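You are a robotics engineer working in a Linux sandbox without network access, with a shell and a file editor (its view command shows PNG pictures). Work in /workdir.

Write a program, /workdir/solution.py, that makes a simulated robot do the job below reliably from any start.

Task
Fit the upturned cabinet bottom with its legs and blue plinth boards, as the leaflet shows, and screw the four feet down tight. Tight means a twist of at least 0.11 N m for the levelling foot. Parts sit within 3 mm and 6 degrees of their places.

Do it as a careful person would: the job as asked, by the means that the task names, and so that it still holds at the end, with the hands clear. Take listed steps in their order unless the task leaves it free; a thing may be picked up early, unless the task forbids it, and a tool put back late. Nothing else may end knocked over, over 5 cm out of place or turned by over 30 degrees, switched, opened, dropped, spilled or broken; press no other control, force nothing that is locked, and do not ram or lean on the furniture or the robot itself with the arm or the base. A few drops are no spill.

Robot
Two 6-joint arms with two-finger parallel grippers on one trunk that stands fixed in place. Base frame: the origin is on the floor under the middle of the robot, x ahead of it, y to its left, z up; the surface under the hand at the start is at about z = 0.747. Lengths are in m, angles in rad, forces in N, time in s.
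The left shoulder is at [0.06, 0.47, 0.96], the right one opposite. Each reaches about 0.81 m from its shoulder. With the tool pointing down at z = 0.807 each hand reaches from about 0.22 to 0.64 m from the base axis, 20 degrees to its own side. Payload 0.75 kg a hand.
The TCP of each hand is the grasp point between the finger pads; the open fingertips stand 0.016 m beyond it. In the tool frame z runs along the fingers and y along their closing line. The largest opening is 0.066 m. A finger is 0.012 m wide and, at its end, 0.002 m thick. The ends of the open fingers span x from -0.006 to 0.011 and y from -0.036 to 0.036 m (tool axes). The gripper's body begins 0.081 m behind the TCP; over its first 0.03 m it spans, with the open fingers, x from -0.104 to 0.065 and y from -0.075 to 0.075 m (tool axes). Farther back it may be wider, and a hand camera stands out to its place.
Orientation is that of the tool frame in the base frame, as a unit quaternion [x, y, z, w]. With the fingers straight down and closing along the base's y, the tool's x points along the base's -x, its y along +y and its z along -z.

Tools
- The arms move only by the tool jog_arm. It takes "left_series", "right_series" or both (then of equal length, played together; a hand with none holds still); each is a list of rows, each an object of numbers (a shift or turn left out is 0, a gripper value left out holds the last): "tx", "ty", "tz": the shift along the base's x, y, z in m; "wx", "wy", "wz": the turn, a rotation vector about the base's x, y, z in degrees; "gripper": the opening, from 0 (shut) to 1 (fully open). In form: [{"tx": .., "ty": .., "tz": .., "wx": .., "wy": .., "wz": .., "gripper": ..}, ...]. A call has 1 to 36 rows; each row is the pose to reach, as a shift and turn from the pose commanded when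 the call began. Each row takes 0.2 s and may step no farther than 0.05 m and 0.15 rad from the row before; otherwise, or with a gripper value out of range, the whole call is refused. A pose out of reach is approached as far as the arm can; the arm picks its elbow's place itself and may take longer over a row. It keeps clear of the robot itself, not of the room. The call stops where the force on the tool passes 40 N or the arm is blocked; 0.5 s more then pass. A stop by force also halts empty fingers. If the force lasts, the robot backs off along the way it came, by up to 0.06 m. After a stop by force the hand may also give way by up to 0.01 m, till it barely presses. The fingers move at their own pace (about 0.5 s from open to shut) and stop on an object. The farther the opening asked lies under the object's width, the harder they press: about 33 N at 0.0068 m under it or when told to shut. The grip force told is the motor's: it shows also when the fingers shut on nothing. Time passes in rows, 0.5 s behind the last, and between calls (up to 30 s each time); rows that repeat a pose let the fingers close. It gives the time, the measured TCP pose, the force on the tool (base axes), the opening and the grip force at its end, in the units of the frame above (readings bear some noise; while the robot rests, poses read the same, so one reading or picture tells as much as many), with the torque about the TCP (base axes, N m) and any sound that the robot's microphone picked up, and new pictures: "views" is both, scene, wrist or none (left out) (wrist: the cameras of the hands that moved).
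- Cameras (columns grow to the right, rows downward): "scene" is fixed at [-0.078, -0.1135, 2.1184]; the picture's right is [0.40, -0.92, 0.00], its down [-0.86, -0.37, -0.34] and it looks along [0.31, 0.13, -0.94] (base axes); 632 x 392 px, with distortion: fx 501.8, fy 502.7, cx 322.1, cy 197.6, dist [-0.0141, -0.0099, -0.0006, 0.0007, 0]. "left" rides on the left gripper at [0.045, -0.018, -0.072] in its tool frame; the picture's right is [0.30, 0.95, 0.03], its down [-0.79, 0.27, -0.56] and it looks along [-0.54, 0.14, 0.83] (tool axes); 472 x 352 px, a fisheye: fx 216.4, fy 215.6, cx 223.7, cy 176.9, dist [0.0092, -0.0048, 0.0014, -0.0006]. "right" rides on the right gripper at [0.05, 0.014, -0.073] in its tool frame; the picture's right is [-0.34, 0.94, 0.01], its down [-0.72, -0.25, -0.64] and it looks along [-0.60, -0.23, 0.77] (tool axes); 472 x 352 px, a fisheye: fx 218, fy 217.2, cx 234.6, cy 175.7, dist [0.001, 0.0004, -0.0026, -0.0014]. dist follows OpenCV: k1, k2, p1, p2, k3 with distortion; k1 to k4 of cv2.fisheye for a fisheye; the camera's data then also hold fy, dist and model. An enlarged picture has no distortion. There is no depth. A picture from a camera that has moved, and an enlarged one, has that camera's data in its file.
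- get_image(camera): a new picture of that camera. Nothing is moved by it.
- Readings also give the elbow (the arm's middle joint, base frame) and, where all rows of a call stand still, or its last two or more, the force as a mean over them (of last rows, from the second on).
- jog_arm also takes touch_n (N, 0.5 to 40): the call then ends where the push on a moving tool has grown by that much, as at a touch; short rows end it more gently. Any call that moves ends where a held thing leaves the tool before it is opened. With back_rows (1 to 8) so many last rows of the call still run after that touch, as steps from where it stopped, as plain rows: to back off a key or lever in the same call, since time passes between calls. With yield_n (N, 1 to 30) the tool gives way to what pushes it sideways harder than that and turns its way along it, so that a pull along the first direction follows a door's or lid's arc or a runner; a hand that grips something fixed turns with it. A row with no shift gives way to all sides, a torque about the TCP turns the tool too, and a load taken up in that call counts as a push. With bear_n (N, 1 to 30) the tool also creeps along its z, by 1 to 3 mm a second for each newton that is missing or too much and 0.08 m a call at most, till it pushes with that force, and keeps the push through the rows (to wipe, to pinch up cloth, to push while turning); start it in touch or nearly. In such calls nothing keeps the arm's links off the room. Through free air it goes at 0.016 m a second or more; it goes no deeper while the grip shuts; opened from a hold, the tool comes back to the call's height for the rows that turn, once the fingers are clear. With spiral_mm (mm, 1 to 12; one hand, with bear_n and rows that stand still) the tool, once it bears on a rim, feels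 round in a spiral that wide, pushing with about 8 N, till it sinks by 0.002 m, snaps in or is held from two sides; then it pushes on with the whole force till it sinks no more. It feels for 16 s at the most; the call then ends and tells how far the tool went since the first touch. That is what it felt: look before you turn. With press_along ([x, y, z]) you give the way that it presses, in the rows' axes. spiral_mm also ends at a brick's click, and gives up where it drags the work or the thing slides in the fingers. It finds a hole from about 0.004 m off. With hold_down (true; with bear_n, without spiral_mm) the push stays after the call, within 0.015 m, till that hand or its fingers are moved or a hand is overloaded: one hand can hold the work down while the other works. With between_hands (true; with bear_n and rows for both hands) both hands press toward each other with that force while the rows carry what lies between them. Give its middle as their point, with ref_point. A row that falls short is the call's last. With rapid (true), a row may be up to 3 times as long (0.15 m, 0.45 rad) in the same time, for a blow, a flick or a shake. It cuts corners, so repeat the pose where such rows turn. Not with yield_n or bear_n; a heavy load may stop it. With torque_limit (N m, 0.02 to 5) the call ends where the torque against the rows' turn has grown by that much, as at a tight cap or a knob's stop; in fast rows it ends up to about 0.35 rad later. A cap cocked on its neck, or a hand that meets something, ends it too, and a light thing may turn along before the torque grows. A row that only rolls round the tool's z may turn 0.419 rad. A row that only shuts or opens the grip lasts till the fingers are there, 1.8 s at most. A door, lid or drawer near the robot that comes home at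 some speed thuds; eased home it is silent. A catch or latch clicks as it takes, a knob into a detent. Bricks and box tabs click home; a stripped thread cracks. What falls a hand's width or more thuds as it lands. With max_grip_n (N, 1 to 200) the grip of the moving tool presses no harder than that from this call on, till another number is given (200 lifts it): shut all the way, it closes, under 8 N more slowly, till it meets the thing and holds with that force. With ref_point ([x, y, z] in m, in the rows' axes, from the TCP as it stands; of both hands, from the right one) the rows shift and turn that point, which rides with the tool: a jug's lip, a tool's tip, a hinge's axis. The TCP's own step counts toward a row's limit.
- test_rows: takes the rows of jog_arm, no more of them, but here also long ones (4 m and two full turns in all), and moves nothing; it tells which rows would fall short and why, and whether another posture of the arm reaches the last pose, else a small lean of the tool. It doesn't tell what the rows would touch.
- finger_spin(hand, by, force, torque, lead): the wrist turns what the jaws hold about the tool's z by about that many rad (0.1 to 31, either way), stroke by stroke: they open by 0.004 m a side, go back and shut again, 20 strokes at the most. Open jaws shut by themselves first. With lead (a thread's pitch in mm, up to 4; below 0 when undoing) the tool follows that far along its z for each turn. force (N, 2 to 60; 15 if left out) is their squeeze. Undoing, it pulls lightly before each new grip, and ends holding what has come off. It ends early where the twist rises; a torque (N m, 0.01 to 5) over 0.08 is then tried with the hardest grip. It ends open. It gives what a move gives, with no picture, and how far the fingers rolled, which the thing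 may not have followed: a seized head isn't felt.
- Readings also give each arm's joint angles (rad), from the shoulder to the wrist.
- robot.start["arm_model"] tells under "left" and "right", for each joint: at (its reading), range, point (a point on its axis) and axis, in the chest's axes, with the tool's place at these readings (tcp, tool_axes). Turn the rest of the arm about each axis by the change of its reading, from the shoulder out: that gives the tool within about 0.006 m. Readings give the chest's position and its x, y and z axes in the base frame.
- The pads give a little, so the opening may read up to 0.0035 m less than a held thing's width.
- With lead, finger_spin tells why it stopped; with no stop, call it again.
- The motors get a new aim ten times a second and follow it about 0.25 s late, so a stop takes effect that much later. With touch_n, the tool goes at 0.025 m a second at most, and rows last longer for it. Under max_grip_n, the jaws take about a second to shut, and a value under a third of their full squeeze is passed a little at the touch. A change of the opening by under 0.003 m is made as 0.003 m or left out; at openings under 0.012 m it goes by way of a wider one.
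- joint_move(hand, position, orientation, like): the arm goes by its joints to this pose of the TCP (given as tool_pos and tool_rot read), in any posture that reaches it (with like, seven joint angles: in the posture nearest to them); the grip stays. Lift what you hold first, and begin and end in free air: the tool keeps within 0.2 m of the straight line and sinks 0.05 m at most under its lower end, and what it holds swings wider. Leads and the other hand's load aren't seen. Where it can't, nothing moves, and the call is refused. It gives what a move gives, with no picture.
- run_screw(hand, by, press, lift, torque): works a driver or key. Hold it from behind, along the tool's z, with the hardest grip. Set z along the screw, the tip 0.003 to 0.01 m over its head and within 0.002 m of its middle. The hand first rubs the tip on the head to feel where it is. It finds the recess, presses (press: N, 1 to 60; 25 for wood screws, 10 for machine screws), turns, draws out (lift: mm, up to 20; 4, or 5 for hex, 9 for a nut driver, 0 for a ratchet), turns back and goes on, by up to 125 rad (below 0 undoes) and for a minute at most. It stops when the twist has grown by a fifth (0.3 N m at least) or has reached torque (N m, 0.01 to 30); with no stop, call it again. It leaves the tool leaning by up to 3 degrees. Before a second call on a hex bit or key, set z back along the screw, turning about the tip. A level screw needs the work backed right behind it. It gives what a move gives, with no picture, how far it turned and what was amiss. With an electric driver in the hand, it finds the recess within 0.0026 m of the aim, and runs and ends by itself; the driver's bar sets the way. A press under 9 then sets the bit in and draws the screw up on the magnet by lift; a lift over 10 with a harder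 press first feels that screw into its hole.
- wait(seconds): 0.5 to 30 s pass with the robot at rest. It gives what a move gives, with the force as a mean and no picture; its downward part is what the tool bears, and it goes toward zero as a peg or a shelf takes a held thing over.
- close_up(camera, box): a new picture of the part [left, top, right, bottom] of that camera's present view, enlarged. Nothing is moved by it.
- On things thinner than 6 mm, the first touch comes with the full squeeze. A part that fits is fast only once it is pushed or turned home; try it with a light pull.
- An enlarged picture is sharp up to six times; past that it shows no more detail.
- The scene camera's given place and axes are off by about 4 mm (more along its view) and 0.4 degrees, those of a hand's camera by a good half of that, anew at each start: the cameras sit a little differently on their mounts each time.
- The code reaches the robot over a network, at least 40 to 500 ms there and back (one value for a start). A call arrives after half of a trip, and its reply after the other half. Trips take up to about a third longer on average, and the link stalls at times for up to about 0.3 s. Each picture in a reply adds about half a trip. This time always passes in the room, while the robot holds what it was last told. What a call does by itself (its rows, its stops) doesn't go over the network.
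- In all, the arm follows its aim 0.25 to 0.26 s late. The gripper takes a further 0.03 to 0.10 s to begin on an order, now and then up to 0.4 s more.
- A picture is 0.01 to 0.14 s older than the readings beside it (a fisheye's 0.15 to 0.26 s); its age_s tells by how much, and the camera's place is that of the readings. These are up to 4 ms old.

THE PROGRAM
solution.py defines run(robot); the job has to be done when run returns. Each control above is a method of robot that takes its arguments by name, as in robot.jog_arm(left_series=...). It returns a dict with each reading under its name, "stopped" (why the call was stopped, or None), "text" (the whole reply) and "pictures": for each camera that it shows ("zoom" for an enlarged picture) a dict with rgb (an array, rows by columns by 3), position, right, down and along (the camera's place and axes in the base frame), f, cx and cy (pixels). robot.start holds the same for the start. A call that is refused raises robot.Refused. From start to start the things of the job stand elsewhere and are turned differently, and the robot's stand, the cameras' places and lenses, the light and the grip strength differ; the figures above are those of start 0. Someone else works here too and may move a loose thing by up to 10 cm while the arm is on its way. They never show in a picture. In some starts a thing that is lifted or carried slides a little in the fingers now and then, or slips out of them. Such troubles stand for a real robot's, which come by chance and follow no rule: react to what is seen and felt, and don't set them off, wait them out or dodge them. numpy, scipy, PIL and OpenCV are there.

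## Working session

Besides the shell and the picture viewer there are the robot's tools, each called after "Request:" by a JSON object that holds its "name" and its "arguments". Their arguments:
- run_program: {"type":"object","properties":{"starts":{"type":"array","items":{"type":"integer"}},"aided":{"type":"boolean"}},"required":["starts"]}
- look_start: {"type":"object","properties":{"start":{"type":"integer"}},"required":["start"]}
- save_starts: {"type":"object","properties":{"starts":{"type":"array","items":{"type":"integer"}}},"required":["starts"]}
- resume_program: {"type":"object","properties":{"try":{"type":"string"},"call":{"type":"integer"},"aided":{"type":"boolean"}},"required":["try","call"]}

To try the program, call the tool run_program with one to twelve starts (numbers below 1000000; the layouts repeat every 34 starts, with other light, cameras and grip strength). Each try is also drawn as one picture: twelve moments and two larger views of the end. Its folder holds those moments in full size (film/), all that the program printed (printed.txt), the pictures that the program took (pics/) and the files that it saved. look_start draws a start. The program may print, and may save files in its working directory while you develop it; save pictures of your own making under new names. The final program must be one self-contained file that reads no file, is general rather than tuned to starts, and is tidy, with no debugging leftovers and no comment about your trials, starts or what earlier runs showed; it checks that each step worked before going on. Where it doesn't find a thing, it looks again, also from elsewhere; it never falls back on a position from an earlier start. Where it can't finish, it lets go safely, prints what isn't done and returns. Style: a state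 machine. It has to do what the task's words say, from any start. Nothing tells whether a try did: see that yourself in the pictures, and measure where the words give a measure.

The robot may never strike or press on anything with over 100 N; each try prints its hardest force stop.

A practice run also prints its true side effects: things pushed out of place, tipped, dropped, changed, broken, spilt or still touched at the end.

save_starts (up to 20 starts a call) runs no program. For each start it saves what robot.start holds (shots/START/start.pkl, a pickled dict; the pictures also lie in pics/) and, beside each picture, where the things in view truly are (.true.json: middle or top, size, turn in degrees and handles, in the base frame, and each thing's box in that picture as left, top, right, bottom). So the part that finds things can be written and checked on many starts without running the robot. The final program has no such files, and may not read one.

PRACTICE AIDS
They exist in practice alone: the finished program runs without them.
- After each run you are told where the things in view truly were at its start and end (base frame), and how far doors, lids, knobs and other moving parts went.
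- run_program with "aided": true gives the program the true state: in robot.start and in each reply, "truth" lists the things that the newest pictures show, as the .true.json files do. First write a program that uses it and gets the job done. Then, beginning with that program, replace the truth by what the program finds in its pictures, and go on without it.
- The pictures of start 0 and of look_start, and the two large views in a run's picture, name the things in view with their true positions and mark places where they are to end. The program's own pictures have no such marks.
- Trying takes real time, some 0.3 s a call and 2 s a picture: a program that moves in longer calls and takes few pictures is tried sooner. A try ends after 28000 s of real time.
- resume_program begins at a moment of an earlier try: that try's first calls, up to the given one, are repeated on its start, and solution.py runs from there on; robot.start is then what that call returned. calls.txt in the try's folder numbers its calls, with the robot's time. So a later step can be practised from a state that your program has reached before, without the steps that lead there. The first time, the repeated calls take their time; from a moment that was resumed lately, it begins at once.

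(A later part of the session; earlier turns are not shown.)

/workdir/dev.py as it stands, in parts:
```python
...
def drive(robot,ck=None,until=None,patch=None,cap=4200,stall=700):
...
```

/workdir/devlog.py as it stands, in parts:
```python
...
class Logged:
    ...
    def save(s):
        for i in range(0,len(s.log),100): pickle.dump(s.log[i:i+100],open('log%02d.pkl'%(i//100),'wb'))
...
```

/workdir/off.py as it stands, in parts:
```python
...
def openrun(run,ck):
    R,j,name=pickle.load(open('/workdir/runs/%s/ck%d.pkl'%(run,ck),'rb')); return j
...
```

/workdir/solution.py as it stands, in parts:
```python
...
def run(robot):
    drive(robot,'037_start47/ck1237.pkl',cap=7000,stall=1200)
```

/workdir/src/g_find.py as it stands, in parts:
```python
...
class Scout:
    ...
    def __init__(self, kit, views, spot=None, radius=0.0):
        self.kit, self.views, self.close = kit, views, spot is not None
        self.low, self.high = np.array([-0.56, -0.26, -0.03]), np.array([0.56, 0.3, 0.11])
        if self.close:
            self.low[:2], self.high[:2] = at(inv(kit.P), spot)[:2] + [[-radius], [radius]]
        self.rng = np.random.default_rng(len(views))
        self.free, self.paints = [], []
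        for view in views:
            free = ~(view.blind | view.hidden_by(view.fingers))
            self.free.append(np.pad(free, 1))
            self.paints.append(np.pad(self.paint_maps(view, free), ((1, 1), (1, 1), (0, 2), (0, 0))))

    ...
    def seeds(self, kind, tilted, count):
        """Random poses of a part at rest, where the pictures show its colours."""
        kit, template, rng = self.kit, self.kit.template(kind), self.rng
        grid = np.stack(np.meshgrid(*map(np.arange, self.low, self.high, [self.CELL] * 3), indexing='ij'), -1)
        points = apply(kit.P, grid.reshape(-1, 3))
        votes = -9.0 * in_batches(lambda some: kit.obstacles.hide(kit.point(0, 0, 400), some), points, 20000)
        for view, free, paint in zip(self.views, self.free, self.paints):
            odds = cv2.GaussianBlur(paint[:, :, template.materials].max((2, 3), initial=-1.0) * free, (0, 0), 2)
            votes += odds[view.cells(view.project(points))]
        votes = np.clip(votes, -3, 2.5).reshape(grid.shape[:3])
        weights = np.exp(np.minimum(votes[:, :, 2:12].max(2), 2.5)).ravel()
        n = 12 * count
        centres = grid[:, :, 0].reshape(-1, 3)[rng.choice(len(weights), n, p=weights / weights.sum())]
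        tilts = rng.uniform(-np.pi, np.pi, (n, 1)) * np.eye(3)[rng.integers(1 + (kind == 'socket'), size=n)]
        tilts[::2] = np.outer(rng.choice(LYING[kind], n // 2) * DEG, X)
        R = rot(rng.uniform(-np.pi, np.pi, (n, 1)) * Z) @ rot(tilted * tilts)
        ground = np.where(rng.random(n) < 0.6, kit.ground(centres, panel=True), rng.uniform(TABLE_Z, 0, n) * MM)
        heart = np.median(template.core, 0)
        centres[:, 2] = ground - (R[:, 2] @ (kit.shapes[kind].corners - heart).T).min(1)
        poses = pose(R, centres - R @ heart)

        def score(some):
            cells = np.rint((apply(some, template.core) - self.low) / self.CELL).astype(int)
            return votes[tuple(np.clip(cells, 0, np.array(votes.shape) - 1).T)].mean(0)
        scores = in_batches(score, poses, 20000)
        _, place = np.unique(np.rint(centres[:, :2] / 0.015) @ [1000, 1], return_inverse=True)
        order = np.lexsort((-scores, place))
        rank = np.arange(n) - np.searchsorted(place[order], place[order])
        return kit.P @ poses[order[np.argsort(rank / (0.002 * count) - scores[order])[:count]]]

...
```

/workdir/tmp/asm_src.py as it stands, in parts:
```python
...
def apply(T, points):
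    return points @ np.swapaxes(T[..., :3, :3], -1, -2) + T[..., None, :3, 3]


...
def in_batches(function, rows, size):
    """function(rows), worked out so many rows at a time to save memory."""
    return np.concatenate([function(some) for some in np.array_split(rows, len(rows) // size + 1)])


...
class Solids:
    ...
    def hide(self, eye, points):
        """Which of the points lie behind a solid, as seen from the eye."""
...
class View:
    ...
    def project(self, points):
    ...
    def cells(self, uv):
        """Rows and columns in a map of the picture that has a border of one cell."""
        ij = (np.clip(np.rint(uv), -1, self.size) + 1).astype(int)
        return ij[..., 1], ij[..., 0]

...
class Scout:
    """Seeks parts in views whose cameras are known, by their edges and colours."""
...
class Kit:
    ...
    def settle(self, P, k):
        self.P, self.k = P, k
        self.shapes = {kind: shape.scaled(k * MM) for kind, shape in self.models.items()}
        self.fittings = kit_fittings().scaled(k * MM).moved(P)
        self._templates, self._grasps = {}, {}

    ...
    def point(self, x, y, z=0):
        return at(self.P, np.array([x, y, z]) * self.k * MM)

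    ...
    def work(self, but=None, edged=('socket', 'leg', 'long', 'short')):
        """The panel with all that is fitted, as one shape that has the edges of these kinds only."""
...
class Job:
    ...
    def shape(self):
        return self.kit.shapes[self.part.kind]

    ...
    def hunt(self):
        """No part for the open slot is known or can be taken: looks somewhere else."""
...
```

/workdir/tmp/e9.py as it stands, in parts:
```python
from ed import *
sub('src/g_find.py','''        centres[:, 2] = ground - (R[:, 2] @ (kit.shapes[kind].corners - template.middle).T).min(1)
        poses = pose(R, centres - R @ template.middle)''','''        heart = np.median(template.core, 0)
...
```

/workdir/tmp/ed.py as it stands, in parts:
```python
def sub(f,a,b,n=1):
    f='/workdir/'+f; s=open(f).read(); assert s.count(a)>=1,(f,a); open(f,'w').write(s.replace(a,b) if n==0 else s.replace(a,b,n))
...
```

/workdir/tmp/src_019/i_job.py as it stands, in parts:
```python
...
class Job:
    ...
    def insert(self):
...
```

```bash
cd /workdir; sed -n 1,360p src/i_job.py
```

```text
# ---------------------------------------------------------------- the job

# Arm, point looked at (mm on the panel), distance, and turn of the view against the panel.
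STATIONS = (('left', 60, 110, 0.28, -45), ('left', 240, 80, 0.38, 10), ('left', 340, 30, 0.36, -85),
            ('right', -20, 60, 0.32, 0), ('right', -220, 60, 0.36, 0), ('right', -320, -10, 0.34, 80))
# Where a missing part is sought in turn (mm on the panel); None stands for the whole kit.
LOOKOUTS = (None, (-120, -130), (120, -130), None, (-340, -110), (400, -60), (-340, 90), (400, 110))
# Arm, point looked at (mm on the panel) and turn of the view, for measuring the finished work.
CHECKPOINTS = (('right', -115, 0, 0), ('left', 0, 70, -90), ('left', 115, 0, -180))
SAFE_HEIGHT = 0.115
HOVER = 0.04
GOOD_FIT = 0.55
TOLERANCE = 3 * MM
THREAD_PITCH = 3 * MM
TWIST = 0.17
TIME_LIMIT = 6000
REVIEWS = 8

# How far a fitted part may be expected off its place: millimetres along its axes, and radians about them.
PLAY = dict(socket=(0.3, 0.3, 0.2, 0.01, 0.01, 0.01), leg=(1.2, 1.2, 0.2, 0.03, 0.03, 0.03),
            long=(1.5, 1.5, 0.1, 0.006, 0.001, 0.012), short=(1.5, 1.5, 0.1, 0.006, 0.002, 0.02),
            foot=(2.5, 2.5, 0.3, 0.03, 0.03, 0.2))

# The pushes in newtons with which a part is tried in its place, and then sent home.
PUSHES = dict(socket=(8, 22, 30), leg=(8, 22, 30), long=(5, 9, 15, 24), short=(3.5, 4.5, 8, 14), foot=(4,))


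class Job:
    """The state machine: each state is a method that returns the next one."""

    def __init__(self, robot):
        self.arms = {side: Arm(robot, side) for side in ('left', 'right')}
        self.arms['left'].other, self.arms['right'].other = self.arms['right'], self.arms['left']
        self.kit = Kit()
        self.arm = self.arms['left']
        self.level = 0.9
        self.sightings = []
        self.surveys = self.hunts = self.reviews = self.faults = 0
        self.slot = self.part = self.move = self.spot = None
        self.rng = np.random.default_rng(1)

    # ---- moving

    def use(self, arm):
        """Makes this arm the working one, and parks the other over its own side."""
        other = self.arm = arm.other
        park = pose(rot(0.5 * np.sign(other.chain.shoulder[1]) * Z) @ DOWN,
                    other.chain.shoulder * [1, 1.2, 1] + [0.2, 0, 0.16])
        if norm(gap(other.T, park)[:3]) > 0.05:
            self.travel(park)
        self.arm = arm

    def travel(self, T, width=None):
        """Goes to a pose over all that stands on the table; tells whether it got there."""
        arm, riders = self.arm, hand_points(FULL_OPEN)[0]
        if arm.held is not None:
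            riders = np.r_[riders, apply(inv(arm.T) @ arm.carried, self.shape.corners)]
        return not arm.swing(T, riders, self.level, width)['stopped']

    def withdraw(self, distance=HOVER):
        return not self.arm.line(shift(-distance * way_in(self.arm.T)) @ self.arm.T, 0.008)['stopped']

    def hover(self, goal, height, tries=3):
        """Holds the carried part over a goal."""
        self.arm.poise(self.arm.tool_for(shift(height * Z) @ goal), point=self.tip, within=1.1 * MM, tries=tries)

    def press(self, goal, force, step, stop=-4 * MM):
        """Pushes the carried part down to so far over a goal; tells how high it ends."""
        self.arm.push(self.arm.tool_for(shift(stop * Z) @ goal), self.tip, force, step)
        return self.offset(goal)[2]

    def ease_in(self, goal, end, room):
        """Dips one end of a short board into its groove, eases that long board outward, and lets the other end down."""
        arm, dips = self.arm, {e: turn(e * 4.5 * DEG * Y) for e in (end, -end)}
        end = max(dips, key=lambda e: min(self.slack_over(goal @ dips[e]), 0))
        dip, outward = dips[end], shift(end * room * X)
        self.hover(goal @ inv(outward) @ dip, self.depth + 9 * MM, tries=4)
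        self.press(goal @ inv(outward) @ dip, PUSHES['short'][0], 3.5 * MM, self.depth)
        for _ in range(2):
            arm.line(arm.tool_for(shift(self.depth * Z) @ goal @ outward @ dip), 0.002)
        arm.line(arm.tool_for(shift((self.depth - 4.5 * MM) * Z) @ goal @ outward), 0.0015, free=False)

    def slack_over(self, goal):
        return self.arm.slack(self.arm.tool_for(shift((self.depth + 9 * MM) * Z) @ goal))

    def within_reach(self, goal):
        """Whether the hand has the reach and the room to take the part to a goal, as it now holds it."""
        arm = self.arm
        room = self.kit.terrain(self.part).clearance(apply(arm.tool_for(goal), hand_points(arm.width)[0])).min()
        return room > -MM and self.slack_over(goal) > -4 * MM

    def offset(self, goal):
        return gap(goal, self.arm.carried, at(goal, self.leads.mean(0)))

    def lead_offsets(self):
        return apply(self.arm.carried, self.leads) - apply(self.move.goal, self.leads)

    @property
    def leads(self):
        return self.slot.leads * self.kit.k * MM

    @property
    def depth(self):
        return self.slot.depth * self.kit.k * MM

    @property
    def tip(self):
        """The carried part's leading point in the tool's frame."""
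        return at(inv(self.arm.T) @ self.arm.carried, self.leads.mean(0))

    @property
    def shape(self):
        return self.kit.shapes[self.part.kind]

    @property
    def grasps(self):
        return self.kit.grasps(self.part.kind)

    @property
    def holding(self):
        return -5 * MM < self.arm.width - self.grasps.width < (15 if self.move.skew else 2.5) * MM

    # ---- seeing

    def sight_panel(self, view, fit):
        """Keeps a view of the panel for the calibration, if the fit is a good one."""
        if fit.score < 0.7 or fit.count < 120:
            return False
        T = fit.T if fit.T[1, 0] > 0 else fit.T @ turn(np.pi * Z)
        self.sightings.append((view, inv(T) @ view.T, self.kit.k, fit.noise()))
        self.calibrate(T if len(self.sightings) == 1 else self.kit.P)
        return True

    def calibrate(self, guess):
        """Finds the panel's pose and the kit's scale that suit all sightings best, and both arms' errors."""
        def surprises(x):
            P, found, last = pose(rot(x[3] * Z), x[:3]), [[(x[4] - 0.96) / 0.04]], {}
            for arm in self.arms.values():
                arm.calibration.reset()
            for view, camera, k, noise in self.sightings:
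                calibration, q = view.arm.calibration, view.arm.chain.angles(view.reading)
                calibration.moved(q - last.get(view.arm, q))
                last[view.arm] = q
                measured = P @ pose(camera[:3, :3], camera[:3, 3] * x[4] / k)
                found.append(calibration.update(view.reading, measured, noise, P[:3, 3]))
                view.T = calibration.camera(view.reading)
            return np.concatenate(found)
        x = np.r_[guess[:3, 3], heading(guess[:3, 0]), self.kit.k]
        for _ in range(2):
            now = surprises(x)
            slope = np.array([surprises(x + step) - now for step in 1e-4 * np.eye(5)]).T / 1e-4
            x = x - np.linalg.lstsq(slope, now, rcond=None)[0]
        surprises(x)
        self.kit.settle(pose(rot(x[3] * Z), x[:3]), x[4])
        self.level = x[2] + SAFE_HEIGHT

    def fix(self, views, others):
        """Corrects the working arm's calibration by where its camera sees the work."""
        arm, P, work = self.arm, self.kit.P, self.kit.work()
        pivot = at(P, work.middle)
        doubt = 2 * arm.calibration.doubt(arm.reading, pivot) + covariance(0.5 * MM, 0.002)
        fit = search(work, P, views, doubt + slide(1.5 * MM), others, tries=4000, keep=3)
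        if fit.score < 0.58:
            fit = better(fit, search(work, P, views, 5 * doubt + slide(3 * MM), others, tries=10000, keep=3))
        if fit.score < 0.5 and fit.count > 150:
            wide = search(work, P, views, doubt + slide(15 * MM), others, tries=30000)
            fit = wide if wide.score > max(fit.score + 0.12, 0.55) else fit
        if fit.score < 0.45 or fit.count < 80:
            return False
        for each in self.arms.values():
            each.calibration.loosen(2 * max(norm(gap(P, fit.T, pivot)[:2]) - 2 * MM, 0) * (fit.score > 0.53))
        arm.calibration.update(arm.reading, P @ inv(fit.T) @ arm.camera, fit.noise(), pivot)
        for view in views:
            view.T = arm.camera
        return True

    def fit_part(self, T, views, spread, others=Solids(), tries=6000):
        """The fit of the present part round a pose. A foot is round, so its turn is kept as it was."""
        if self.part.kind != 'foot':
            return search(self.shape, T, views, spread, others, tries)
        fit = search(self.shape, T, views, spread + covariance(0, [0, 0, 0.2], T[:3, :3]), others, tries)
        fit.T = fit.T @ turn((T[:3, 2] @ gap(fit.T, T)[3:]) * Z)
        return fit

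    def locate(self, views, spread):
        """The fit of the present part where it lies.

        A socket looks much the same after a quarter turn, and only the bore tells a leg's ends apart."""
        kit, part = self.kit, self.part
        others = kit.solids(part).near(part.T[:3, 3], 0.15)
        fit = self.fit_part(part.T, views, spread, others)
        if fit.score < 0.65:
            fit = better(fit, self.fit_part(part.T, views, spread + covariance(2 * MM, 0.13), others, 20000))
        if part.kind == 'socket':
            fit = better(fit, self.fit_part(fit.T @ turn(np.pi / 2 * Z), views, spread, others))
        if part.kind == 'short' and (abs(kit.misfit(self.slot, fit.T)[:3]) < [7 * MM, 7 * MM, 2 * MM]).all():
            fit.T = slide_to_ends(self.shape, fit.T, views)
        if part.kind == 'leg':
            fit.T = max(fit.T, fit.T @ self.shape.flip, key=lambda T: bore_shows(kit, T, views, others))
        return fit

    def check_hand(self):
        """Sees how the part sits in the hand, and the hand over the work; gives the wide and the close view."""
        arm = self.arm
        whole = arm.look()
        close = arm.zoom(np.r_[apply(self.move.goal, self.shape.corners), apply(arm.carried, self.shape.corners)], 40)
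        views, pad = [close, whole][:len(self.leads)], at(arm.T, PAD)
        spread = covariance([3.5 * MM, 0.8 * MM, 4 * MM], [0.016, 0.13, 0.016], arm.T[:3, :3],
                            at(arm.carried, self.shape.middle) - pad)
        fit = self.fit_part(arm.carried, views, spread)
        for swing in (0, -18, 18, -36, 36):
            if fit.score < GOOD_FIT + 0.07 * (swing == 0 or len(views) > 1):
                swung = nudge(arm.carried, np.r_[0, 0, 0, swing * DEG * arm.T[:3, 1]], pad)
                wider = spread + (2 if swing else 7) * covariance([4 * MM, MM, 5 * MM], 0.02, arm.T[:3, :3])
                fit = better(fit, self.fit_part(swung, views, wider, tries=20000))
        if fit.score > 0.45:
            arm.held = inv(arm.camera) @ fit.T
        self.fix([whole, close], self.shape.solids.moved(arm.carried) + self.kit.loose_solids(self.part))
        return [whole, close]

    def sight_opening(self, views):
        """The goal, moved as far as the parts that it goes into sit off their places, and how far these close in."""
        kit, goal = self.kit, self.move.goal
        points = apply(shift(self.depth * Z) @ goal, self.leads)
        shifts = np.zeros_like(points)
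        for i, mate in enumerate(map(kit.mate, points)):
            if mate:
                home, shape = kit.homes(mate)[0], kit.shapes[mate.kind]
                others = kit.work(mate).solids.moved(kit.P) + self.shape.solids.moved(self.arm.carried)
                if mate.kind == 'long':
                    play = covariance([MM, 1.2 * MM, 0.3 * MM], [0.012, 0.004, 0.012], kit.P[:3, :3])
                    fit = search(shape, home, views, play, others)
                else:
                    sway = 2.5 if self.slot.kind == 'foot' else 1.0
                    play = covariance([0.7 * MM * sway, 0.7 * MM * sway, 0.2 * MM], [0.005 * sway ** 2] * 2 + [0.01])
                    fit = refine(shape, home, views[1:], play, others, (4 * sway, 3 * sway, 2 * sway, 2, 1.5))
                shifts[i] = (at(fit.T @ inv(home), points[i]) - points[i]) * [1, 1, 0] * (fit.score > 0.5)
        arms = points - points.mean(0)
        yaw = np.cross(arms, shifts).sum(0) / ((arms ** 2).sum() + 1e-9)
        return nudge(goal, np.r_[shifts.mean(0), yaw], points.mean(0)), -(shifts * unit(arms)).sum()

    def peek(self):
        """Sights the opening from aside, since a foot in the hand hides its leg."""
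        self.hover(shift(-0.03 * unit(self.arm.T[:3, 0] * [1, 1, 0])) @ self.move.goal, self.depth + 0.016, tries=1)
        return self.sight_opening(self.check_hand())[0]

    def look_into(self, leg):
        """A view of one end of a leg that lies."""
        arm, axis = self.arm, unit(leg.T[:3, 2] * [1, 1, 0])
        ends = (-1, 1) if abs(leg.T[2, 2]) < 0.2 else (np.sign(leg.T[2, 2]),)
        poses = np.array([arm.vantage(self.kit.middle(leg) + end * 0.15 * axis + 0.04 * ahead, 0.19, heading(ahead))
                          for end in ends for ahead in (np.cross(Z, axis), np.cross(axis, Z))])
        costs = pose_costs(arm, poses, self.kit.terrain(), FULL_OPEN, 0)
        if np.isfinite(costs.min()):
            self.travel(poses[costs.argmin()], FULL_OPEN)
        return arm.zoom(apply(leg.T, self.shape.corners), 45)

    def feel_rim(self, opening):
        """The height at which a foot's stem stands on its leg, beside the bore."""
        beside = shift(8 * MM * self.kit.P[:3, 0]) @ opening
        self.hover(beside, self.depth + 4.5 * MM, tries=2)
        height = self.press(beside, PUSHES['foot'][0], 3.5 * MM, self.depth - 5 * MM)
        self.arm.relax()
        return height

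    def scan(self, views, spot=None, radius=0.0):
        """Adds the missing parts that these views show."""
        kit = self.kit
        scout = Scout(kit, views, spot, radius)
        fitted = [kit.shapes[s.kind].solids.moved(kit.homes(s)[0]) for s in kit.slots if s.done]
        scout.explain(sum(fitted, kit.loose_solids()))
        kit.loose += scout.find(kit.missing())

    def measure(self):
        """The fits of all fitted parts against the panel, from views over three of its sides."""
        kit, stations = self.kit, []
        for side, x, y, yaw in CHECKPOINTS:
            self.use(self.arms[side])
            arm = self.arm
            self.travel(arm.vantage(kit.point(x, y, 40), 0.25, heading(kit.P[:3, 0]) + yaw * DEG), FULL_OPEN)
            stations.append([arm.look()] + [
                arm.zoom(np.array([kit.point(135 * i, 88 * j), kit.point(50 * i, 10 * j, 85)]), 25)
                for i in (-1, 1) for j in (-1, 1) if i * x + j * y > 0])
            self.fix(stations[-1], Solids())
        kinds, homes = [slot.kind for slot in kit.slots], [kit.homes(slot)[0] for slot in kit.slots]
        plays = [covariance(np.array(PLAY[kind][:3]) * MM, PLAY[kind][3:], T[:3, :3]) for kind, T in zip(kinds, homes)]
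        fits = fit_together([kit.shapes[kind] for kind in ['panel'] + kinds], [kit.P] + homes,
                            [covariance(1e-6, 1e-6)] + plays, stations, covariance(3 * MM, 0.01))[1:]
        for kind, fit in zip(kinds, fits):
            if kind == 'short':
                fit.T = slide_to_ends(kit.shapes[kind], fit.T, sum(stations, []))
        return dict(zip(kit.slots, fits))

    def let_down(self):
        self.kit.letdowns.append((self.part.kind, self.kit.middle(self.part), self.part.T @ self.move.grasp))

    def lose(self, spot):
        """Gives up what was known of the present part, and looks for it round a spot."""
        self.kit.loose.remove(self.part)
        self.arm.held, self.spot = None, spot
        return self.inspect

    # ---- planning

    def slot_costs(self, costs):
        """A foot's place counts only where the hand can go on to turn it."""
        if self.slot.kind != 'foot':
            return costs
        lengths = run_lengths(np.isfinite(costs))
        return costs + np.where(lengths > 2, 6 / np.maximum(lengths, 1), np.inf)

    def stops(self, part, terrain, lying):
        kit = self.kit
        tilts = (0,) + LYING[part.kind] * (lying and part.kind in ('socket', 'leg', 'foot'))
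        places = [resting_places(part.kind, kit.shapes[part.kind], kit.P, kit.k, terrain, tilt) for tilt in tilts]
        stops, tolls = map(np.concatenate, zip(*places))
        if part.kind in ('leg', 'foot'):
            roll = heading(part.T[2]) - np.pi / 2
            stops = stops @ turn((wrap(roll, np.pi / (12 if part.kind == 'foot' else 2)) - roll) * Z)
        return stops, tolls + sum(8 * (norm(stops[:, :3, 3] - spot) < 0.04) for spot in kit.bumps)

    def first_move(self, part, terrain, poses, onward, goals, margin, skew, squeeze):
        """The cheapest move to one of these poses, of which the first so many are goals."""
        kit, arms, grasps = self.kit, list(self.arms.values()), self.kit.grasps(part.kind)
        opening, squared = min(grasps.width + margin, FULL_OPEN), nudge(part.T, np.r_[0, 0, 0, skew * Z], kit.middle(part))
        costs = onward + cost_table(arms, grasps, squared[None], terrain, opening, squeeze=squeeze)
        costs += np.tile(kit.shunning(squared @ grasps.poses), 2)
        costs += max(0, 4 - part.evidence) - (part is self.part) + 2 * (opening < grasps.opening)
        if skew:
            costs += 2 + abs(skew) * (3 + 15 * angle_between(poses[:, 2:3, :3], part.T[2, :3]))
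            costs[:goals] = np.inf
        i, arm, j = np.unravel_index(costs.argmin(), (len(poses), len(arms), len(grasps.poses)))
        twist = inv(part.T) @ squared
        return Move(costs.min(), arms[arm], twist @ grasps.poses[j], opening, poses[i] @ inv(twist), i < goals, skew)

    def plan(self, part, effort):
        """The first move of the cheapest way to the slot: at effort 0 straight there, at 1 also by way of
        places where the part stands, at 2 also by those where it lies, and with cramped or skew grasps."""
        kit, arms = self.kit, list(self.arms.values())
        grasps, terrain, goals = kit.grasps(part.kind), kit.terrain(part), kit.homes(self.slot)
        if kit.started(self.slot, part):
            goals = goals[[norm(gap(goals, part.T)[:, 3:]).argmin()]]
            if part.kind == 'foot':
                return plan_stroke(arms, grasps, part.T, goals[0], terrain)
        poses = goals
        ends = cost_table(arms, grasps, goals, terrain, grasps.width + 9 * MM, rise=self.slot.rise * MM)
        onward = 1.5 * self.slot_costs(ends)
        if effort:
            stops, tolls = self.stops(part, terrain, effort > 1)
            between = cost_table(arms, grasps, stops, terrain, grasps.opening)
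            poses, onward = np.r_[goals, stops], np.r_[onward, onward_costs(onward, between, tolls)]
        manners = [(16, 0)] + [(9, 0), (20, -15), (20, 15), (24, -30), (24, 30), (24, 45)] * (effort > 1)
        squeeze = 2.5 * MM * (effort > 1)
        return min((self.first_move(part, terrain, poses, onward, len(goals), margin * MM, skew * DEG, squeeze)
                    for margin, skew in manners), key=lambda move: move.cost)

    # ---- states
```

```bash
cd /workdir; sed -n 361,700p src/i_job.py
```

```text
    def gauge(self):
        """Measures how each camera sits on its hand, if need be against other backgrounds."""
        for arm in self.arms.values():
            arm.grip(FULL_OPEN)
            for yaw in (0.6, -0.6, 1.2, 0):
                if arm.gauge():
                    break
                self.use(arm)
                self.travel(arm.vantage(np.array([0.4, arm.chain.shoulder[1] / 3, 0.775]), 0.36, yaw))
        return self.seek_panel

    def seek_panel(self):
        for side, x, y in (('left', 0.45, 0.1), ('left', 0.58, 0.1), ('left', 0.45, 0.3), ('right', 0.45, -0.1)):
            self.use(self.arms[side])
            self.travel(self.arm.vantage(np.array([x, y, 0.775]), 0.38, 0), FULL_OPEN)
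            view = self.arm.look()
            if self.sight_panel(view, find_panel(view, self.kit.shapes['panel'], 0.775)):
                return self.survey
        return self.finish

    def survey(self):
        """Looks over the whole kit; the first time it also calibrates, later it looks from other places."""
        kit, first = self.kit, self.surveys == 0
        views = [s[0] for s in self.sightings if first]
        for side, *station in STATIONS:
            x, y, distance, yaw = station + (not first) * self.rng.normal(size=4) * [50, 60, 0.02, 30]
            self.use(self.arms[side])
            arm = self.arm
            self.travel(arm.vantage(kit.point(x, y), distance, heading(kit.P[:3, 0]) + (yaw - 90) * DEG), FULL_OPEN)
            view = arm.look()
            views.append(view)
            panel, doubt = kit.shapes['panel'], 2 * arm.calibration.doubt(arm.reading, kit.P[:3, 3])
            if not first:
                self.fix([view], kit.loose_solids())
            elif not self.sight_panel(view, search(panel, kit.P, [view], doubt, tries=30000)):
                self.sight_panel(view, find_panel(view, panel, kit.P[2, 3]))
        if first:
            kit.obstacles = find_leaflet(kit, views) + find_grinder(kit, views)
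        self.surveys += 1
        kit.loose = list(filter(kit.slot_of, kit.loose))
        self.scan(views)
        return self.choose

    def inspect(self):
        """Looks round one spot from three sides."""
        self.use(min(self.arms.values(), key=lambda arm: norm(arm.chain.shoulder - self.spot) - 0.05 * (arm is self.arm)))
        arm, views = self.arm, []
        outward = heading(self.spot - arm.chain.shoulder) + self.rng.uniform(-0.3, 0.3)
        for yaw, distance in ((-1.2, 0.24), (0, 0.28), (1.2, 0.24)):
            target = np.r_[self.spot[:2], self.kit.P[2, 3]] - 0.03 * rot((outward + yaw) * Z) @ X
            self.travel(arm.vantage(target, distance, outward + yaw), FULL_OPEN)
            views.append(arm.look())
            self.fix(views[-1:], self.kit.loose_solids())
        self.scan(views, self.spot, 0.16)
        return self.choose

    def choose(self):
        """Plans the next move for the first open slot. Parts that lie on the panel come first.

        All feet are started before one is tightened, since that twist rocks the other legs."""
        kit = self.kit
        slot = self.slot = min((s for s in kit.slots if not s.done), key=lambda s: s.turned > 300 * DEG, default=None)
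        if slot is None:
            return self.review
        if self.arm.clock > TIME_LIMIT or slot.moves > 70:
            return self.finish
        slot.moves += 1
        parts = [part for part in kit.loose if part.kind == slot.kind and kit.slot_of(part) in (slot, None)]
        for group in (list(filter(kit.slot_of, parts)), list(filter(kit.on_panel, parts)), parts):
            for effort, enough in enumerate((5, 14, np.inf)):
                moves = [self.plan(part, effort) for part in group]
                if any(move.cost < enough for move in moves):
                    self.move, self.part = min(zip(moves, group), key=lambda pair: pair[0].cost)
                    return self.approach
        for self.part in parts:
            if not self.part.inspected and not kit.slot_of(self.part):
                return self.lose(kit.middle(self.part))
        return self.hunt

    def hunt(self):
        """No part for the open slot is known or can be taken: looks somewhere else."""
        kit, lookout = self.kit, LOOKOUTS[self.hunts % len(LOOKOUTS)]
        self.hunts += 1
        if self.hunts > 4 * len(LOOKOUTS):
            return self.finish
        if lookout is None:
            return self.survey
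        kit.loose = [part for part in kit.loose if part.kind != self.slot.kind or kit.slot_of(part)]
        self.spot = kit.point(*lookout)
        return self.inspect

    def approach(self):
        """Brings the open hand over the part, and looks until the part stays where the hand expects it."""
        self.use(self.move.arm)
        arm, part, planned = self.arm, self.part, self.part.T
        if part.kind == 'leg' and abs(part.T[2, 2]) < 0.7:
            if self.locate([self.look_into(part)], covariance(6 * MM, 0.1)).T[:3, 2] @ part.T[:3, 2] < 0:
                part.T = part.T @ self.shape.flip
                return self.choose
        way = way_in(part.T @ self.move.grasp)
        self.travel(shift(-1.3 * HOVER * way) @ part.T @ self.move.grasp, self.move.opening)
        tilt = 0.04 if part.T[2, 2] > 0.999 else 0.12
        if self.kit.slot_of(part):
            self.fix([arm.look()], self.kit.loose_solids())
        for attempt in range(5):
            fit = self.locate([arm.zoom(apply(part.T, self.shape.corners), 45)], covariance(6 * MM, [tilt, tilt, 0.08]))
            if fit.score < GOOD_FIT:
                break
            step, change = gap(part.T, fit.T, self.kit.middle(part)), gap(planned, fit.T, self.kit.middle(part))
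            part.T, part.evidence = fit.T, max(part.evidence, 4)
            if norm(change[:3]) > 0.015 or norm(change[3:]) > 0.2 or arm.slack(part.T @ self.move.grasp) < -3 * MM:
                return self.choose
            if attempt and norm(step[:3]) < 2.5 * MM:
                return self.grasp
            arm.poise(shift(-0.8 * HOVER * way) @ part.T @ self.move.grasp, way)
        self.let_down()
        return self.verify if self.kit.slot_of(part) else self.lose(self.kit.middle(part))

    def grasp(self):
        arm, part, T = self.arm, self.part, self.part.T @ self.move.grasp
        if arm.descend(T, way_in(T)):
            arm.grip(0)
            if self.holding:
                meant = inv(self.move.grasp)
                across_pads = gap(meant, inv(arm.T) @ part.T, np.zeros(3)) * [1, 0, 1, 0, 1, 0]
                arm.held = inv(arm.calibration.bracket()) @ nudge(meant, across_pads, np.zeros(3))
                return self.centre if self.move.final and self.kit.slot_of(part) else self.carry
            arm.grip(self.move.opening)
        self.withdraw()
        self.let_down()
        return self.choose

    def carry(self):
        arm, move = self.arm, self.move
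        above = shift((0.02 + move.final * self.depth) * Z) @ move.goal
        arrived = self.withdraw() and self.travel(arm.tool_for(above))
        if not arrived and self.holding:
            self.travel(arm.tool_for(above))
        if not self.holding:
            return self.lose(arm.T[:3, 3])
        self.check_hand()
        return self.enter if move.final else self.set_down

    def stow(self):
        """Picks a free place for the part in the hand."""
        arm, terrain = self.arm, self.kit.terrain(self.part)
        stops, tolls = self.stops(self.part, terrain, True)
        costs = pose_costs(arm, arm.tool_for(stops), terrain, self.move.opening) + tolls + 6 * (stops[:, 2, 2] < 0.99)
        costs += self.rng.uniform(0, 0.5, len(costs))
        self.move.goal, self.move.final = stops[costs.argmin()], False
        return self.carry

    def set_down(self):
        """Lowers the part until it stands; where it meets something too soon, another place is tried."""
        self.slot.moves += 1
        self.hover(self.move.goal, 6 * MM + 9 * MM * (self.part.kind in NESTS), tries=2)
        for force in (2.5, 5):
            height = self.press(self.move.goal, force, 3.5 * MM, -8 * MM)
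            if not self.holding:
                return self.lose(self.arm.T[:3, 3])
            if height < 6 * MM or self.slot.moves > 60:
                return self.release
        self.kit.bumps.append(self.move.goal[:3, 3])
        return self.stow

    def enter(self):
        """Lines the part up with its opening, and feels and sees whether it goes in."""
        arm, slot, goal, hidden = self.arm, self.slot, self.move.goal, self.slot.kind == 'foot'
        attempt = slot.tries % 9
        slot.tries += 1
        if attempt == 8 or norm(gap(arm.carried @ self.move.grasp, arm.T)[3:]) > 18 * DEG or not self.within_reach(goal):
            return self.stow
        opening = self.peek() if hidden else goal
        self.hover(opening, self.depth + 8 * MM, tries=1)
        views = self.check_hand()
        opening, pinch = (opening, 0) if hidden else self.sight_opening(views)
        mouth = self.feel_rim(opening) if hidden else self.depth
        aim = shift((attempt + 1) // 3 * 0.8 * MM * rot(2.4 * slot.tries * Z) @ X - self.move.drift) @ opening
        if slot.kind == 'short':
            self.ease_in(aim, (-1) ** slot.tries, max(pinch / 2 + 0.8 * MM, 0))
        else:
            self.hover(aim, mouth + 4.5 * MM, tries=4)
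        for depth in (7, 14)[:len(self.leads)]:
            height = self.press(aim, PUSHES[slot.kind][0] * (1 + attempt / 8), 3.5 * MM, mouth - depth * MM)
            self.part.T = shift(height * Z + self.move.drift) @ aim
            if not self.holding:
                return self.slipped
            if len(self.leads) > 1:
                self.check_hand()
                height = self.lead_offsets()[:, 2].max()
            else:
                self.move.drift = 0.6 * self.move.drift + 0.4 * self.offset(aim)[:3] * [1, 1, 0]
            if height > mouth - (1.8 if hidden else 2.5) * MM:
                return self.back_out
            if height < mouth - 6 * MM:
                break
        slot.turned = 0.0
        return self.centre if hidden else self.seat

    def centre(self):
        """Brings a part that stands in its slot upright, and to the slot's middle."""
        arm, goal = self.arm, self.move.goal
        self.part.T = shift(self.offset(goal)[2] * Z) @ goal
        for _ in range(3):
            if norm(self.lead_offsets()[:, :2]).max() > (0.7 if self.reviews else 2) * MM:
                arm.line(arm.tool_for(self.part.T), 0.002)
        if not self.reviews:
            return self.screw if self.slot.kind == 'foot' else self.seat
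        self.press(goal, 3, 3 * MM)
        return self.release

    def seat(self):
        """Pushes the part home, and harder only while it is seen to go straight. If it sticks, it is taken afresh."""
        goal = self.move.goal
        aim = shift(gap(self.part.T, goal)[2] * Z) @ self.part.T
        for force in PUSHES[self.slot.kind][1:]:
            height = self.press(aim, force, 5 * MM)
            if not self.holding:
                return self.slipped
            if height > 2 * MM:
                self.check_hand()
            if self.offset(goal)[2] < 2 * MM:
                return self.release
            if norm(self.lead_offsets()[:, :2]).max() > 2.2 * MM:
                break
        self.slot.jams += 1
        inside = self.lead_offsets()[:, 2].max() < self.depth - 10 * MM
        return self.release if inside and self.slot.jams % 3 else self.back_out

    def back_out(self):
        """Lifts the part clear of its opening, in stages so that no sideways push drags the work along."""
        arm = self.arm
        arm.relax()
        for _ in range(6):
            rise = self.depth + 8 * MM - self.lead_offsets()[:, 2].min()
            if rise > 4 * MM:
                arm.line(shift(min(rise, 0.02) * Z) @ arm.T, 0.005)
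        return self.enter if self.holding else self.slipped

    def slipped(self):
        """The part has left the hand at its slot."""
        self.part.T, self.arm.held = shift(self.depth / 3 * Z) @ self.move.goal, None
        self.arm.grip(self.grasps.width + 9 * MM)
        self.withdraw()
        return self.verify

    def screw(self):
        """Turns the foot as far as the arm can, or until it takes the full twist; the nearer that is, the slower."""
        arm, slot, T = self.arm, self.slot, self.part.T
        first = arm.carried
        start = arm.tool_for(pose(rot(heading(first[:3, 0]) * Z), T[:3, 3]))

        def helix(angles):
            return shift(np.outer(angles / (2 * np.pi), -THREAD_PITCH * Z)) @ sweep(start, T[:3, 3], angles)
        count = max(6, 3 + stroke_lengths(arm, helix(FULL_TURN), self.kit.terrain(self.part), self.grasps.width + 9 * MM)[3])
        angles = [a for i, a in enumerate(FULL_TURN[1:count]) if i % 2 or slot.turned + a > 800 * DEG]
        if slot.twists:
            angles = np.union1d(angles, np.arange(1, 16) * DEG)
        stopped = arm.wind(helix(np.array(angles)), self.tip, PUSHES['foot'][0], torque_limit=TWIST)['stopped']
        turned = wrap(heading(first[:3, 0]) - heading(arm.carried[:3, 0]) - 170 * DEG) + 170 * DEG
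        slot.turned += turned
        slot.twists = ('torque' in str(stopped)) * (1 + slot.twists * (turned < 35 * DEG))
        return self.release

    def release(self):
        arm = self.arm
        arm.relax()
        self.part.T, arm.held = arm.carried, None
        arm.grip(max(arm.width, self.grasps.width) + 9 * MM)
        self.withdraw()
        if self.move.skew:
            return self.lose(self.kit.middle(self.part))
        return self.verify if self.move.final and (self.part.kind != 'foot' or self.slot.twists > 1) else self.choose

    def verify(self):
        """Sees whether the part stands in its slot and how far in, if need be from other sides."""
        arm, kit, part, slot = self.arm, self.kit, self.part, self.slot
        outward = heading(kit.middle(part) - arm.chain.shoulder)
        for yaw in (0, -0.8, 0.8):
            if yaw:
                self.travel(arm.vantage(kit.middle(part), 0.2, outward + yaw), FULL_OPEN)
            views = [arm.look(), arm.zoom(apply(part.T, self.shape.corners), 60)]
            self.fix(views, kit.loose_solids())
            fit = self.locate(views, covariance([2 * MM, 2 * MM, 6 * MM], 0.03))
            if fit.score > 0.48:
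                break
        else:
            return self.lose(kit.middle(part))
        part.T, misfit = fit.T, kit.misfit(slot, fit.T)
        fast = slot.twists > 1 if part.kind == 'foot' else abs(misfit[5]) < 4 * DEG
        if fast and norm(misfit[:2]) < 2.5 * MM and abs(misfit[2]) < 2.2 * MM and norm(misfit[3:5]) < 4 * DEG:
            slot.done = True
            kit.loose.remove(part)
        return self.choose

    def review(self):
        """Measures the finished work, and reopens the slots of the feet that are off, or else those of the boards."""
        kit, fits = self.kit, self.measure()
        self.reviews += 1
        for kind in ('foot', 'long', 'short'):
            for self.slot in [slot for slot in kit.slots if slot.kind == kind]:
                slot, fit = self.slot, fits[self.slot]
                self.part, misfit = Part(kind, fit.T, 9, True), norm(kit.misfit(slot, fit.T)[:3])
                if fit.score < 0.3 and fit.count > 100:
                    slot.done, slot.twists, slot.turned = False, 0, 0
                elif fit.score > 0.4 and misfit > (1.4 + 0.15 * self.reviews) * MM:
                    slot.done = False
                    slot.done = misfit < TOLERANCE and (self.reviews == REVIEWS or self.plan(self.part, 0).cost > 14)
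                    kit.loose += [self.part] * (not slot.done)
            if not all(slot.done for slot in kit.slots):
                return self.choose if self.reviews < REVIEWS else self.finish
        return self.finish

    def recover(self):
        """After a call that failed: puts away what the hand holds, and looks afresh."""
        if self.arm.held is not None:
            self.part.T = self.arm.carried
            return self.release if self.kit.slot_of(self.part) else self.stow
        return self.survey if self.sightings and self.faults < 5 else self.finish

    def finish(self):
        self.use(self.arm.other)
        self.use(self.arm.other)


def run(robot):
    job = Job(robot)
    state = job.gauge
    while state and job.faults < 10:
        try:
            state = state()
        except (robot.Refused, ValueError, IndexError, cv2.error) as fault:
            print(f'The step "{state.__name__}" failed: {fault}')
            job.faults += 1
            state = job.recover
    undone = [slot.name for slot in job.kit.slots if not slot.done]
    print('Not done: ' + ', '.join(undone) if undone else 'All parts are fitted and the feet are tight.')
```

```bash
cd /workdir/tmp; cat > q35.py <<'E'
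from q32 import *
j=openrun('037_start45',22); kit=j.kit; kit.settle(kit.P,kit.k); views=[s[0] for s in j.sightings]; self=Scout(kit,views); kind='long'
template=kit.template(kind)
grid = np.stack(np.meshgrid(*map(np.arange, self.low, self.high, [self.CELL] * 3), indexing='ij'), -1)
points = apply(kit.P, grid.reshape(-1, 3))
votes = -9.0 * in_batches(lambda some: kit.obstacles.hide(kit.point(0, 0, 400), some), points, 20000)
for view, free, paint in zip(self.views, self.free, self.paints):
    odds = cv2.GaussianBlur(paint[:, :, template.materials].max((2, 3), initial=-1.0) * free, (0, 0), 2)
    votes += odds[view.cells(view.project(points))]
votes=votes.reshape(grid.shape[:3])
ims=[np.clip((v.T+3)/9*255,0,255).astype(np.uint8) for v in (votes[:,:,2:12].max(2),votes[:,:,4],votes[:,:,8],votes[:,:,12])]
im=np.vstack([np.hstack(ims[:2]),np.hstack(ims[2:])])
Image.fromarray(cv2.resize(im,None,fx=3,fy=3,interpolation=0)).save('m.png')
E
python q35.py; python q34.py | tail -42
```

```text
0
[[ 55.71  59.99  -4.8    0.     0.    16.34  -2.6 ]
 [ 55.82  71.11 -15.4    0.     0.    13.2   -2.33]
 [ 51.7   46.26   9.11   0.     0.    28.02  -2.68]
 [ 58.41  67.69 -13.35   0.     0.    22.38  -2.55]
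 [ 95.55  32.18  -2.22   0.     0.    17.91  -2.47]
 [102.12  59.62 -15.4    0.     0.    11.02  -2.4 ]]
[ 6.65 -0.79 -1.05 -1.59]
[[ 26  43  34  22  14  32  23   0   0   0   0   1   0   0   0   0   0   0   1  10   3   0]
 [ 38  82  69 102 101 110  84  49  38  41  27  26   9   3   0   0   0   3  32  29   7   0]
 [120 101 118 147 136 109 142 116 105 104  89  72  40  13   7   2   0  12  44  57   2   0]
 [143 143 155 132 121  39  15  25  12  21   6   1   0  18  54  15   0   4  21  33   7   7]
 [145 148 173 136 140  81   6   0   0   0   0   0   0  24  62  12   2   0  13  22   3   1]
 [136 126 154 120 104  17   3   0   0   0   0   0   0  22  82  67  17   1   0   4   0   0]
 [135 146 156 173 120  35  18  11   6   0   0   0   0  11  78  79  49  12   6   7   8   0]
 [148 170 158 110 104  74  38  18  20  14  17  24  28  35  91  66  18   6   4   0   7   6]
 [133 141 153 135 117  53  33  27  53  84  48  34  60  26  52  28   4   2   0   0   0   0]
 [119 131 140 148 110 128 105 124 114 119 126  86  82  66  85 109  88  70  38  31   1   0]
 [147 168 125 121 135  88  98 139  97 126 124 166 111 140 121 113 148 131 141  98  76  20]]
[0 2 3]
[0.6 0.0 0.4 0.5 0.9 0.2 1.5 0.7 1.2 0.0 0.0 -0.0 0.0 0.6]
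[0.0 0.9 0.3 0.0 0.0 0.5 0.0 0.0 0.0 1.4 0.5 0.8 1.4 0.0]
[0.9 -0.5 -0.3 0.3 1.0 0.0 0.1 0.0 1.5 1.5 -0.0 -0.4 1.4 0.0]
[1.3 1.4 1.4 1.3 1.4 1.4 1.5 1.4 1.3 1.3 1.4 1.4 1.3 1.5]
[0.0 -0.1 -0.7 0.0 0.0 -0.2 1.5 -0.1 1.0 0.0 -0.2 -0.3 0.0 -0.3]
[0.0 0.0 0.0 0.0 0.0 0.0 0.0 0.0 0.0 0.0 0.0 0.0 0.0 0.0]
[0.4 -0.3 0.0 0.0 -0.0 -0.5 -0.5 -0.6 0.5 0.5 -0.5 -0.2 0.5 -0.8]
[False False False False False False False False False False False False False False] [327.8 -0.3 21.5]
[[  87.25   -4.04   48.98]
 [ -40.01    1.95   30.23]
 [ -23.3     4.42    6.09]
 [ 105.48    0.13   48.93]
 [ 108.34    0.74   58.05]
 [  19.12    4.19   35.31]
 [   5.72   -1.2    65.91]
 [  17.43   -5.43   51.86]
 [  55.14   -1.26   26.52]
 [-104.1    -2.15   58.32]
 [  17.26   -0.95   26.27]
 [ -36.48    3.01   26.29]
 [-116.2     2.62   59.3 ]
 [  14.1    -5.14   47.86]]
```

View /workdir/tmp/m.png

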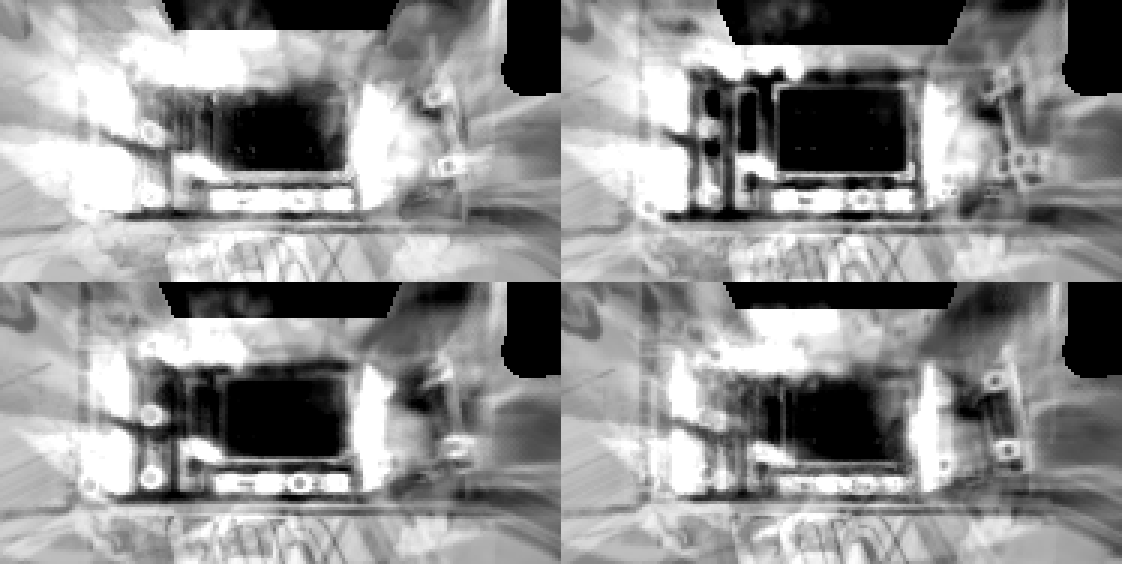

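```bash
cd /workdir/tmp; python - <<'E'
from ed import *
sub('src/g_find.py',"np.array([0.56, 0.3, 0.11])","np.array([0.56, 0.22, 0.11])")
sub('src/g_find.py',"""        votes = np.clip(votes, -3, 2.5).reshape(grid.shape[:3])
        weights = np.exp(np.minimum(votes[:, :, 2:12].max(2), 2.5)).ravel()
""","""        votes = votes.reshape(grid.shape[:3])
        votes = np.clip(votes - 0.5 * cv2.blur(np.maximum(votes, 0), (25, 25)), -3, 2.5)
        weights = np.exp(votes[:, :, 2:12].max(2)).ravel()
""")
E
python q34.py | head -20; cat dd.sh; cat sc1.py
```

```text
[4.78] [534.09 398.72 786.66]
0
[[-25.96   5.42  -3.9    0.     0.     6.26  -0.48]
 [-32.18  11.58  -3.9    0.     0.     4.07  -1.48]
 [-33.57  16.73 -15.4    0.     0.    -0.8   -3.03]
 [-40.46  11.28  -3.9    0.     0.    -1.5   -2.38]
 [-38.6   17.71   0.5    0.     0.     1.45  -2.24]
 [-37.63   3.95  -3.9    0.     0.    -7.36  -2.64]]
[ 5.17 -0.67 -0.93 -1.53]
[[ 12  31  28   2   5  54  39   0   0   2   0   2   0   0   0   0   0   0   4  36   3   0]
 [ 37  91  89  89  84 137 139  76  76  81  71  66  36  15   4   0   0   8  39  52  12   0]
 [139 125 171 207 198 159 257 176 256 219 174 120  82  19   5   0   1  27  44  69   8   0]
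 [121 213 294 187 197  39  39  47  38  43  16   2   2  37  66  25   0  19  25  54  24  17]
 [ 64 108 172 185 252  85   3   0   0   0   0   0   0  38 109  55   0   2  22  24  11  19]
 [158 190 154 129 108  27   3   0   0   0   0   0   0  42 150 121  35   6   5  10   0   0]
 [239 251 313 231 217  47  28  28  17   2   0   0   0  22 134 141  63  25  15  21  14   5]
 [145 209 298 240 180 114  94  32  40  37  44  44  67  43 166 113  27  14  20   8  34   9]
 [123 162 178 205 164  79  48  27  88 109  76  47  79  49  62  55  21  12   0   0   0   4]
 [ 51 110  95 173 140  84  89  84  93 122 124  43  64  57  51  96  69  40  17  27  20   0]
 [  0   0   0   0   0   0   0   0   0   0   0   0   0   0   0   0   0   0   0   0   0   0]]
cd /workdir; export OMP_NUM_THREADS=1; (python tmp/$1.py 0 2 > tmp/o0.txt 2>&1 &  python tmp/$1.py 1 2 > tmp/o1.txt 2>&1; wait); cat tmp/o0.txt tmp/o1.txt
import sys; sys.path.insert(0,'/workdir')
from off import *
import json
files={}
for f in sorted(glob.glob('/workdir/runs/0[23]*/ck[12][0-9].pkl')): files[int(re.search(r'start(\d+)',f)[1])]=f
for s,f in sorted(files.items())[int(sys.argv[1])::int(sys.argv[2])]:
    if os.environ.get('S') and str(s) not in os.environ['S'].split(): continue
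    try: j=load(f)[1]
    except Exception as e: print(s,'x',e); continue
    old=j.kit; kit=j.kit=Kit(); kit.settle(old.P,old.k); kit.shapes['x']=old.shapes.get('x'); views=[x[0] for x in j.sightings]
    if len(views)<6: print(s,'few views'); continue
    kit.obstacles=getattr(old,'obstacles',None) or getattr(old,'leaflet',Solids())
    t=time.time(); j.scan(views)
    same=lambda p,l:any((q.kind==p.kind or 'x' in (p.kind,q.kind)) and norm(kit.middle(q)-kit.middle(p))<.012 for q in l)
    sh=lambda l:' '.join('%s%.1f(%d,%d)'%(p.kind,p.evidence,*(kit.middle(p)[:2]*1e3)) for p in l)
    print(s,'%.0fs'%(time.time()-t),len(kit.loose),'lost',sh([p for p in old.loose if not same(p,kit.loose)]),'| new',sh([p for p in kit.loose if not same(p,old.loose)]),flush=True)
```

```bash
cd /workdir/tmp; python - <<'E'
from ed import *
sub('src/g_find.py',"""        votes = votes.reshape(grid.shape[:3])
        votes = np.clip(votes - 0.5 * cv2.blur(np.maximum(votes, 0), (25, 25)), -3, 2.5)
""","""        votes = np.clip(votes, -3, 2.5).reshape(grid.shape[:3])
""")
sub('src/g_find.py',"rank / (0.002 * count)","rank / (0.001 * count)")
E
python q34.py | head -9
cat > /workdir/src/doc.txt <<'E'
"""Fits the upturned cabinet bottom with its sockets, legs, plinth boards and feet, in the leaflet's order.

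The parts are found by fitting edge models to the hand cameras' pictures, and each arm's errors are
tracked by where its camera sees the work. Job is the state machine:

    gauge > seek_panel > survey > choose > approach > grasp > carry > enter > seat or screw > release > verify

and back to choose, until review has measured the finished work. A part that lies badly goes by way of
set_down, one that sticks by way of back_out, and one that is missing is sought in inspect and hunt.
"""
E
cat > /workdir/mk.sh <<'E'
#!/bin/bash
# mk.sh final | dev
cd /workdir
if [ "$1" = final ]; then cat src/doc.txt src/[a-z]_*.py > solution.py
else printf "import sys; sys.path.insert(0,'/workdir')\nfrom dev import *\ndef run(robot):\n    drive(robot,cap=7000,stall=1200)\n" > solution.py; fi
python tmp/lint.py | grep -v unused; wc solution.py
E
chmod +x /workdir/mk.sh; cd /workdir; bash tmp/dd.sh sc1
```

```text
[4.78] [534.09 398.72 786.66]
3
[[  1.07   1.07  -3.9    0.     0.    -0.6    4.93]
 [  8.66   1.11  -5.94   0.     0.     3.33   2.42]
 [-16.35   3.13   7.7    0.     0.     0.55   0.47]
 [ 19.33   5.07   0.94   0.     0.    -1.23  -1.87]
 [ 20.3   -0.27  11.97   0.     0.     2.6   -2.5 ]
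 [-20.13  16.07 -15.4    0.     0.     2.82  -2.63]]
[ 6.42 -0.73 -0.98 -1.49]
Still running in the background as job /tmp/bash_jobs.1000/3078c3dd12da (pid 4940).
```

```bash
tail -n +10 /tmp/bash_jobs.1000/3078c3dd12da/stdout
```

```text
2 54s 16 lost  | new 
24 53s 16 lost  | new 
43 34s 16 lost  | new 
45 61s 15 lost  | new 
48 40s 16 lost  | new 
55 44s 16 lost  | new 
58 62s 16 lost  | new 
65 53s 16 lost  | new 
70 45s 16 lost  | new 
98 45s 15 lost  | new 
102 39s 16 lost  | new 
112 45s 16 lost  | new 
13 46s 16 lost  | new 
35 36s 16 lost  | new 
44 46s 16 lost  | new leg3.7(633,72)
47 39s 16 lost  | new 
49 61s 15 lost leg4.0(582,-154) | new 
56 45s 16 lost  | new 
64 46s 16 lost  | new foot3.3(697,-175)
67 47s 16 lost  | new 
83 60s 15 lost  | new 
99 55s 16 lost  | new 
103 37s 16 lost  | new 
117 54s 15 lost long3.4(422,420) foot2.7(418,-384) | new leg5.3(295,-186) long3.1(430,428) foot3.1(422,-380)
```

```bash
cd /workdir; sed -i "s/len(kit.loose),'lost'/len(kit.loose),{k:v for k,v in kit.missing().items() if v},'lost'/" tmp/sc1.py; S="45 49 83 117" bash tmp/dd.sh sc1
```

```text
45 59s 15 {'long': 1} lost  | new 
49 57s 15 {'leg': 1} lost leg4.0(582,-154) | new 
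83 60s 15 {'leg': 1} lost  | new 
117 54s 15 {'leg': 1} lost long3.4(422,420) foot2.7(418,-384) | new leg5.3(295,-186) long3.1(430,428) foot3.1(422,-380)
```

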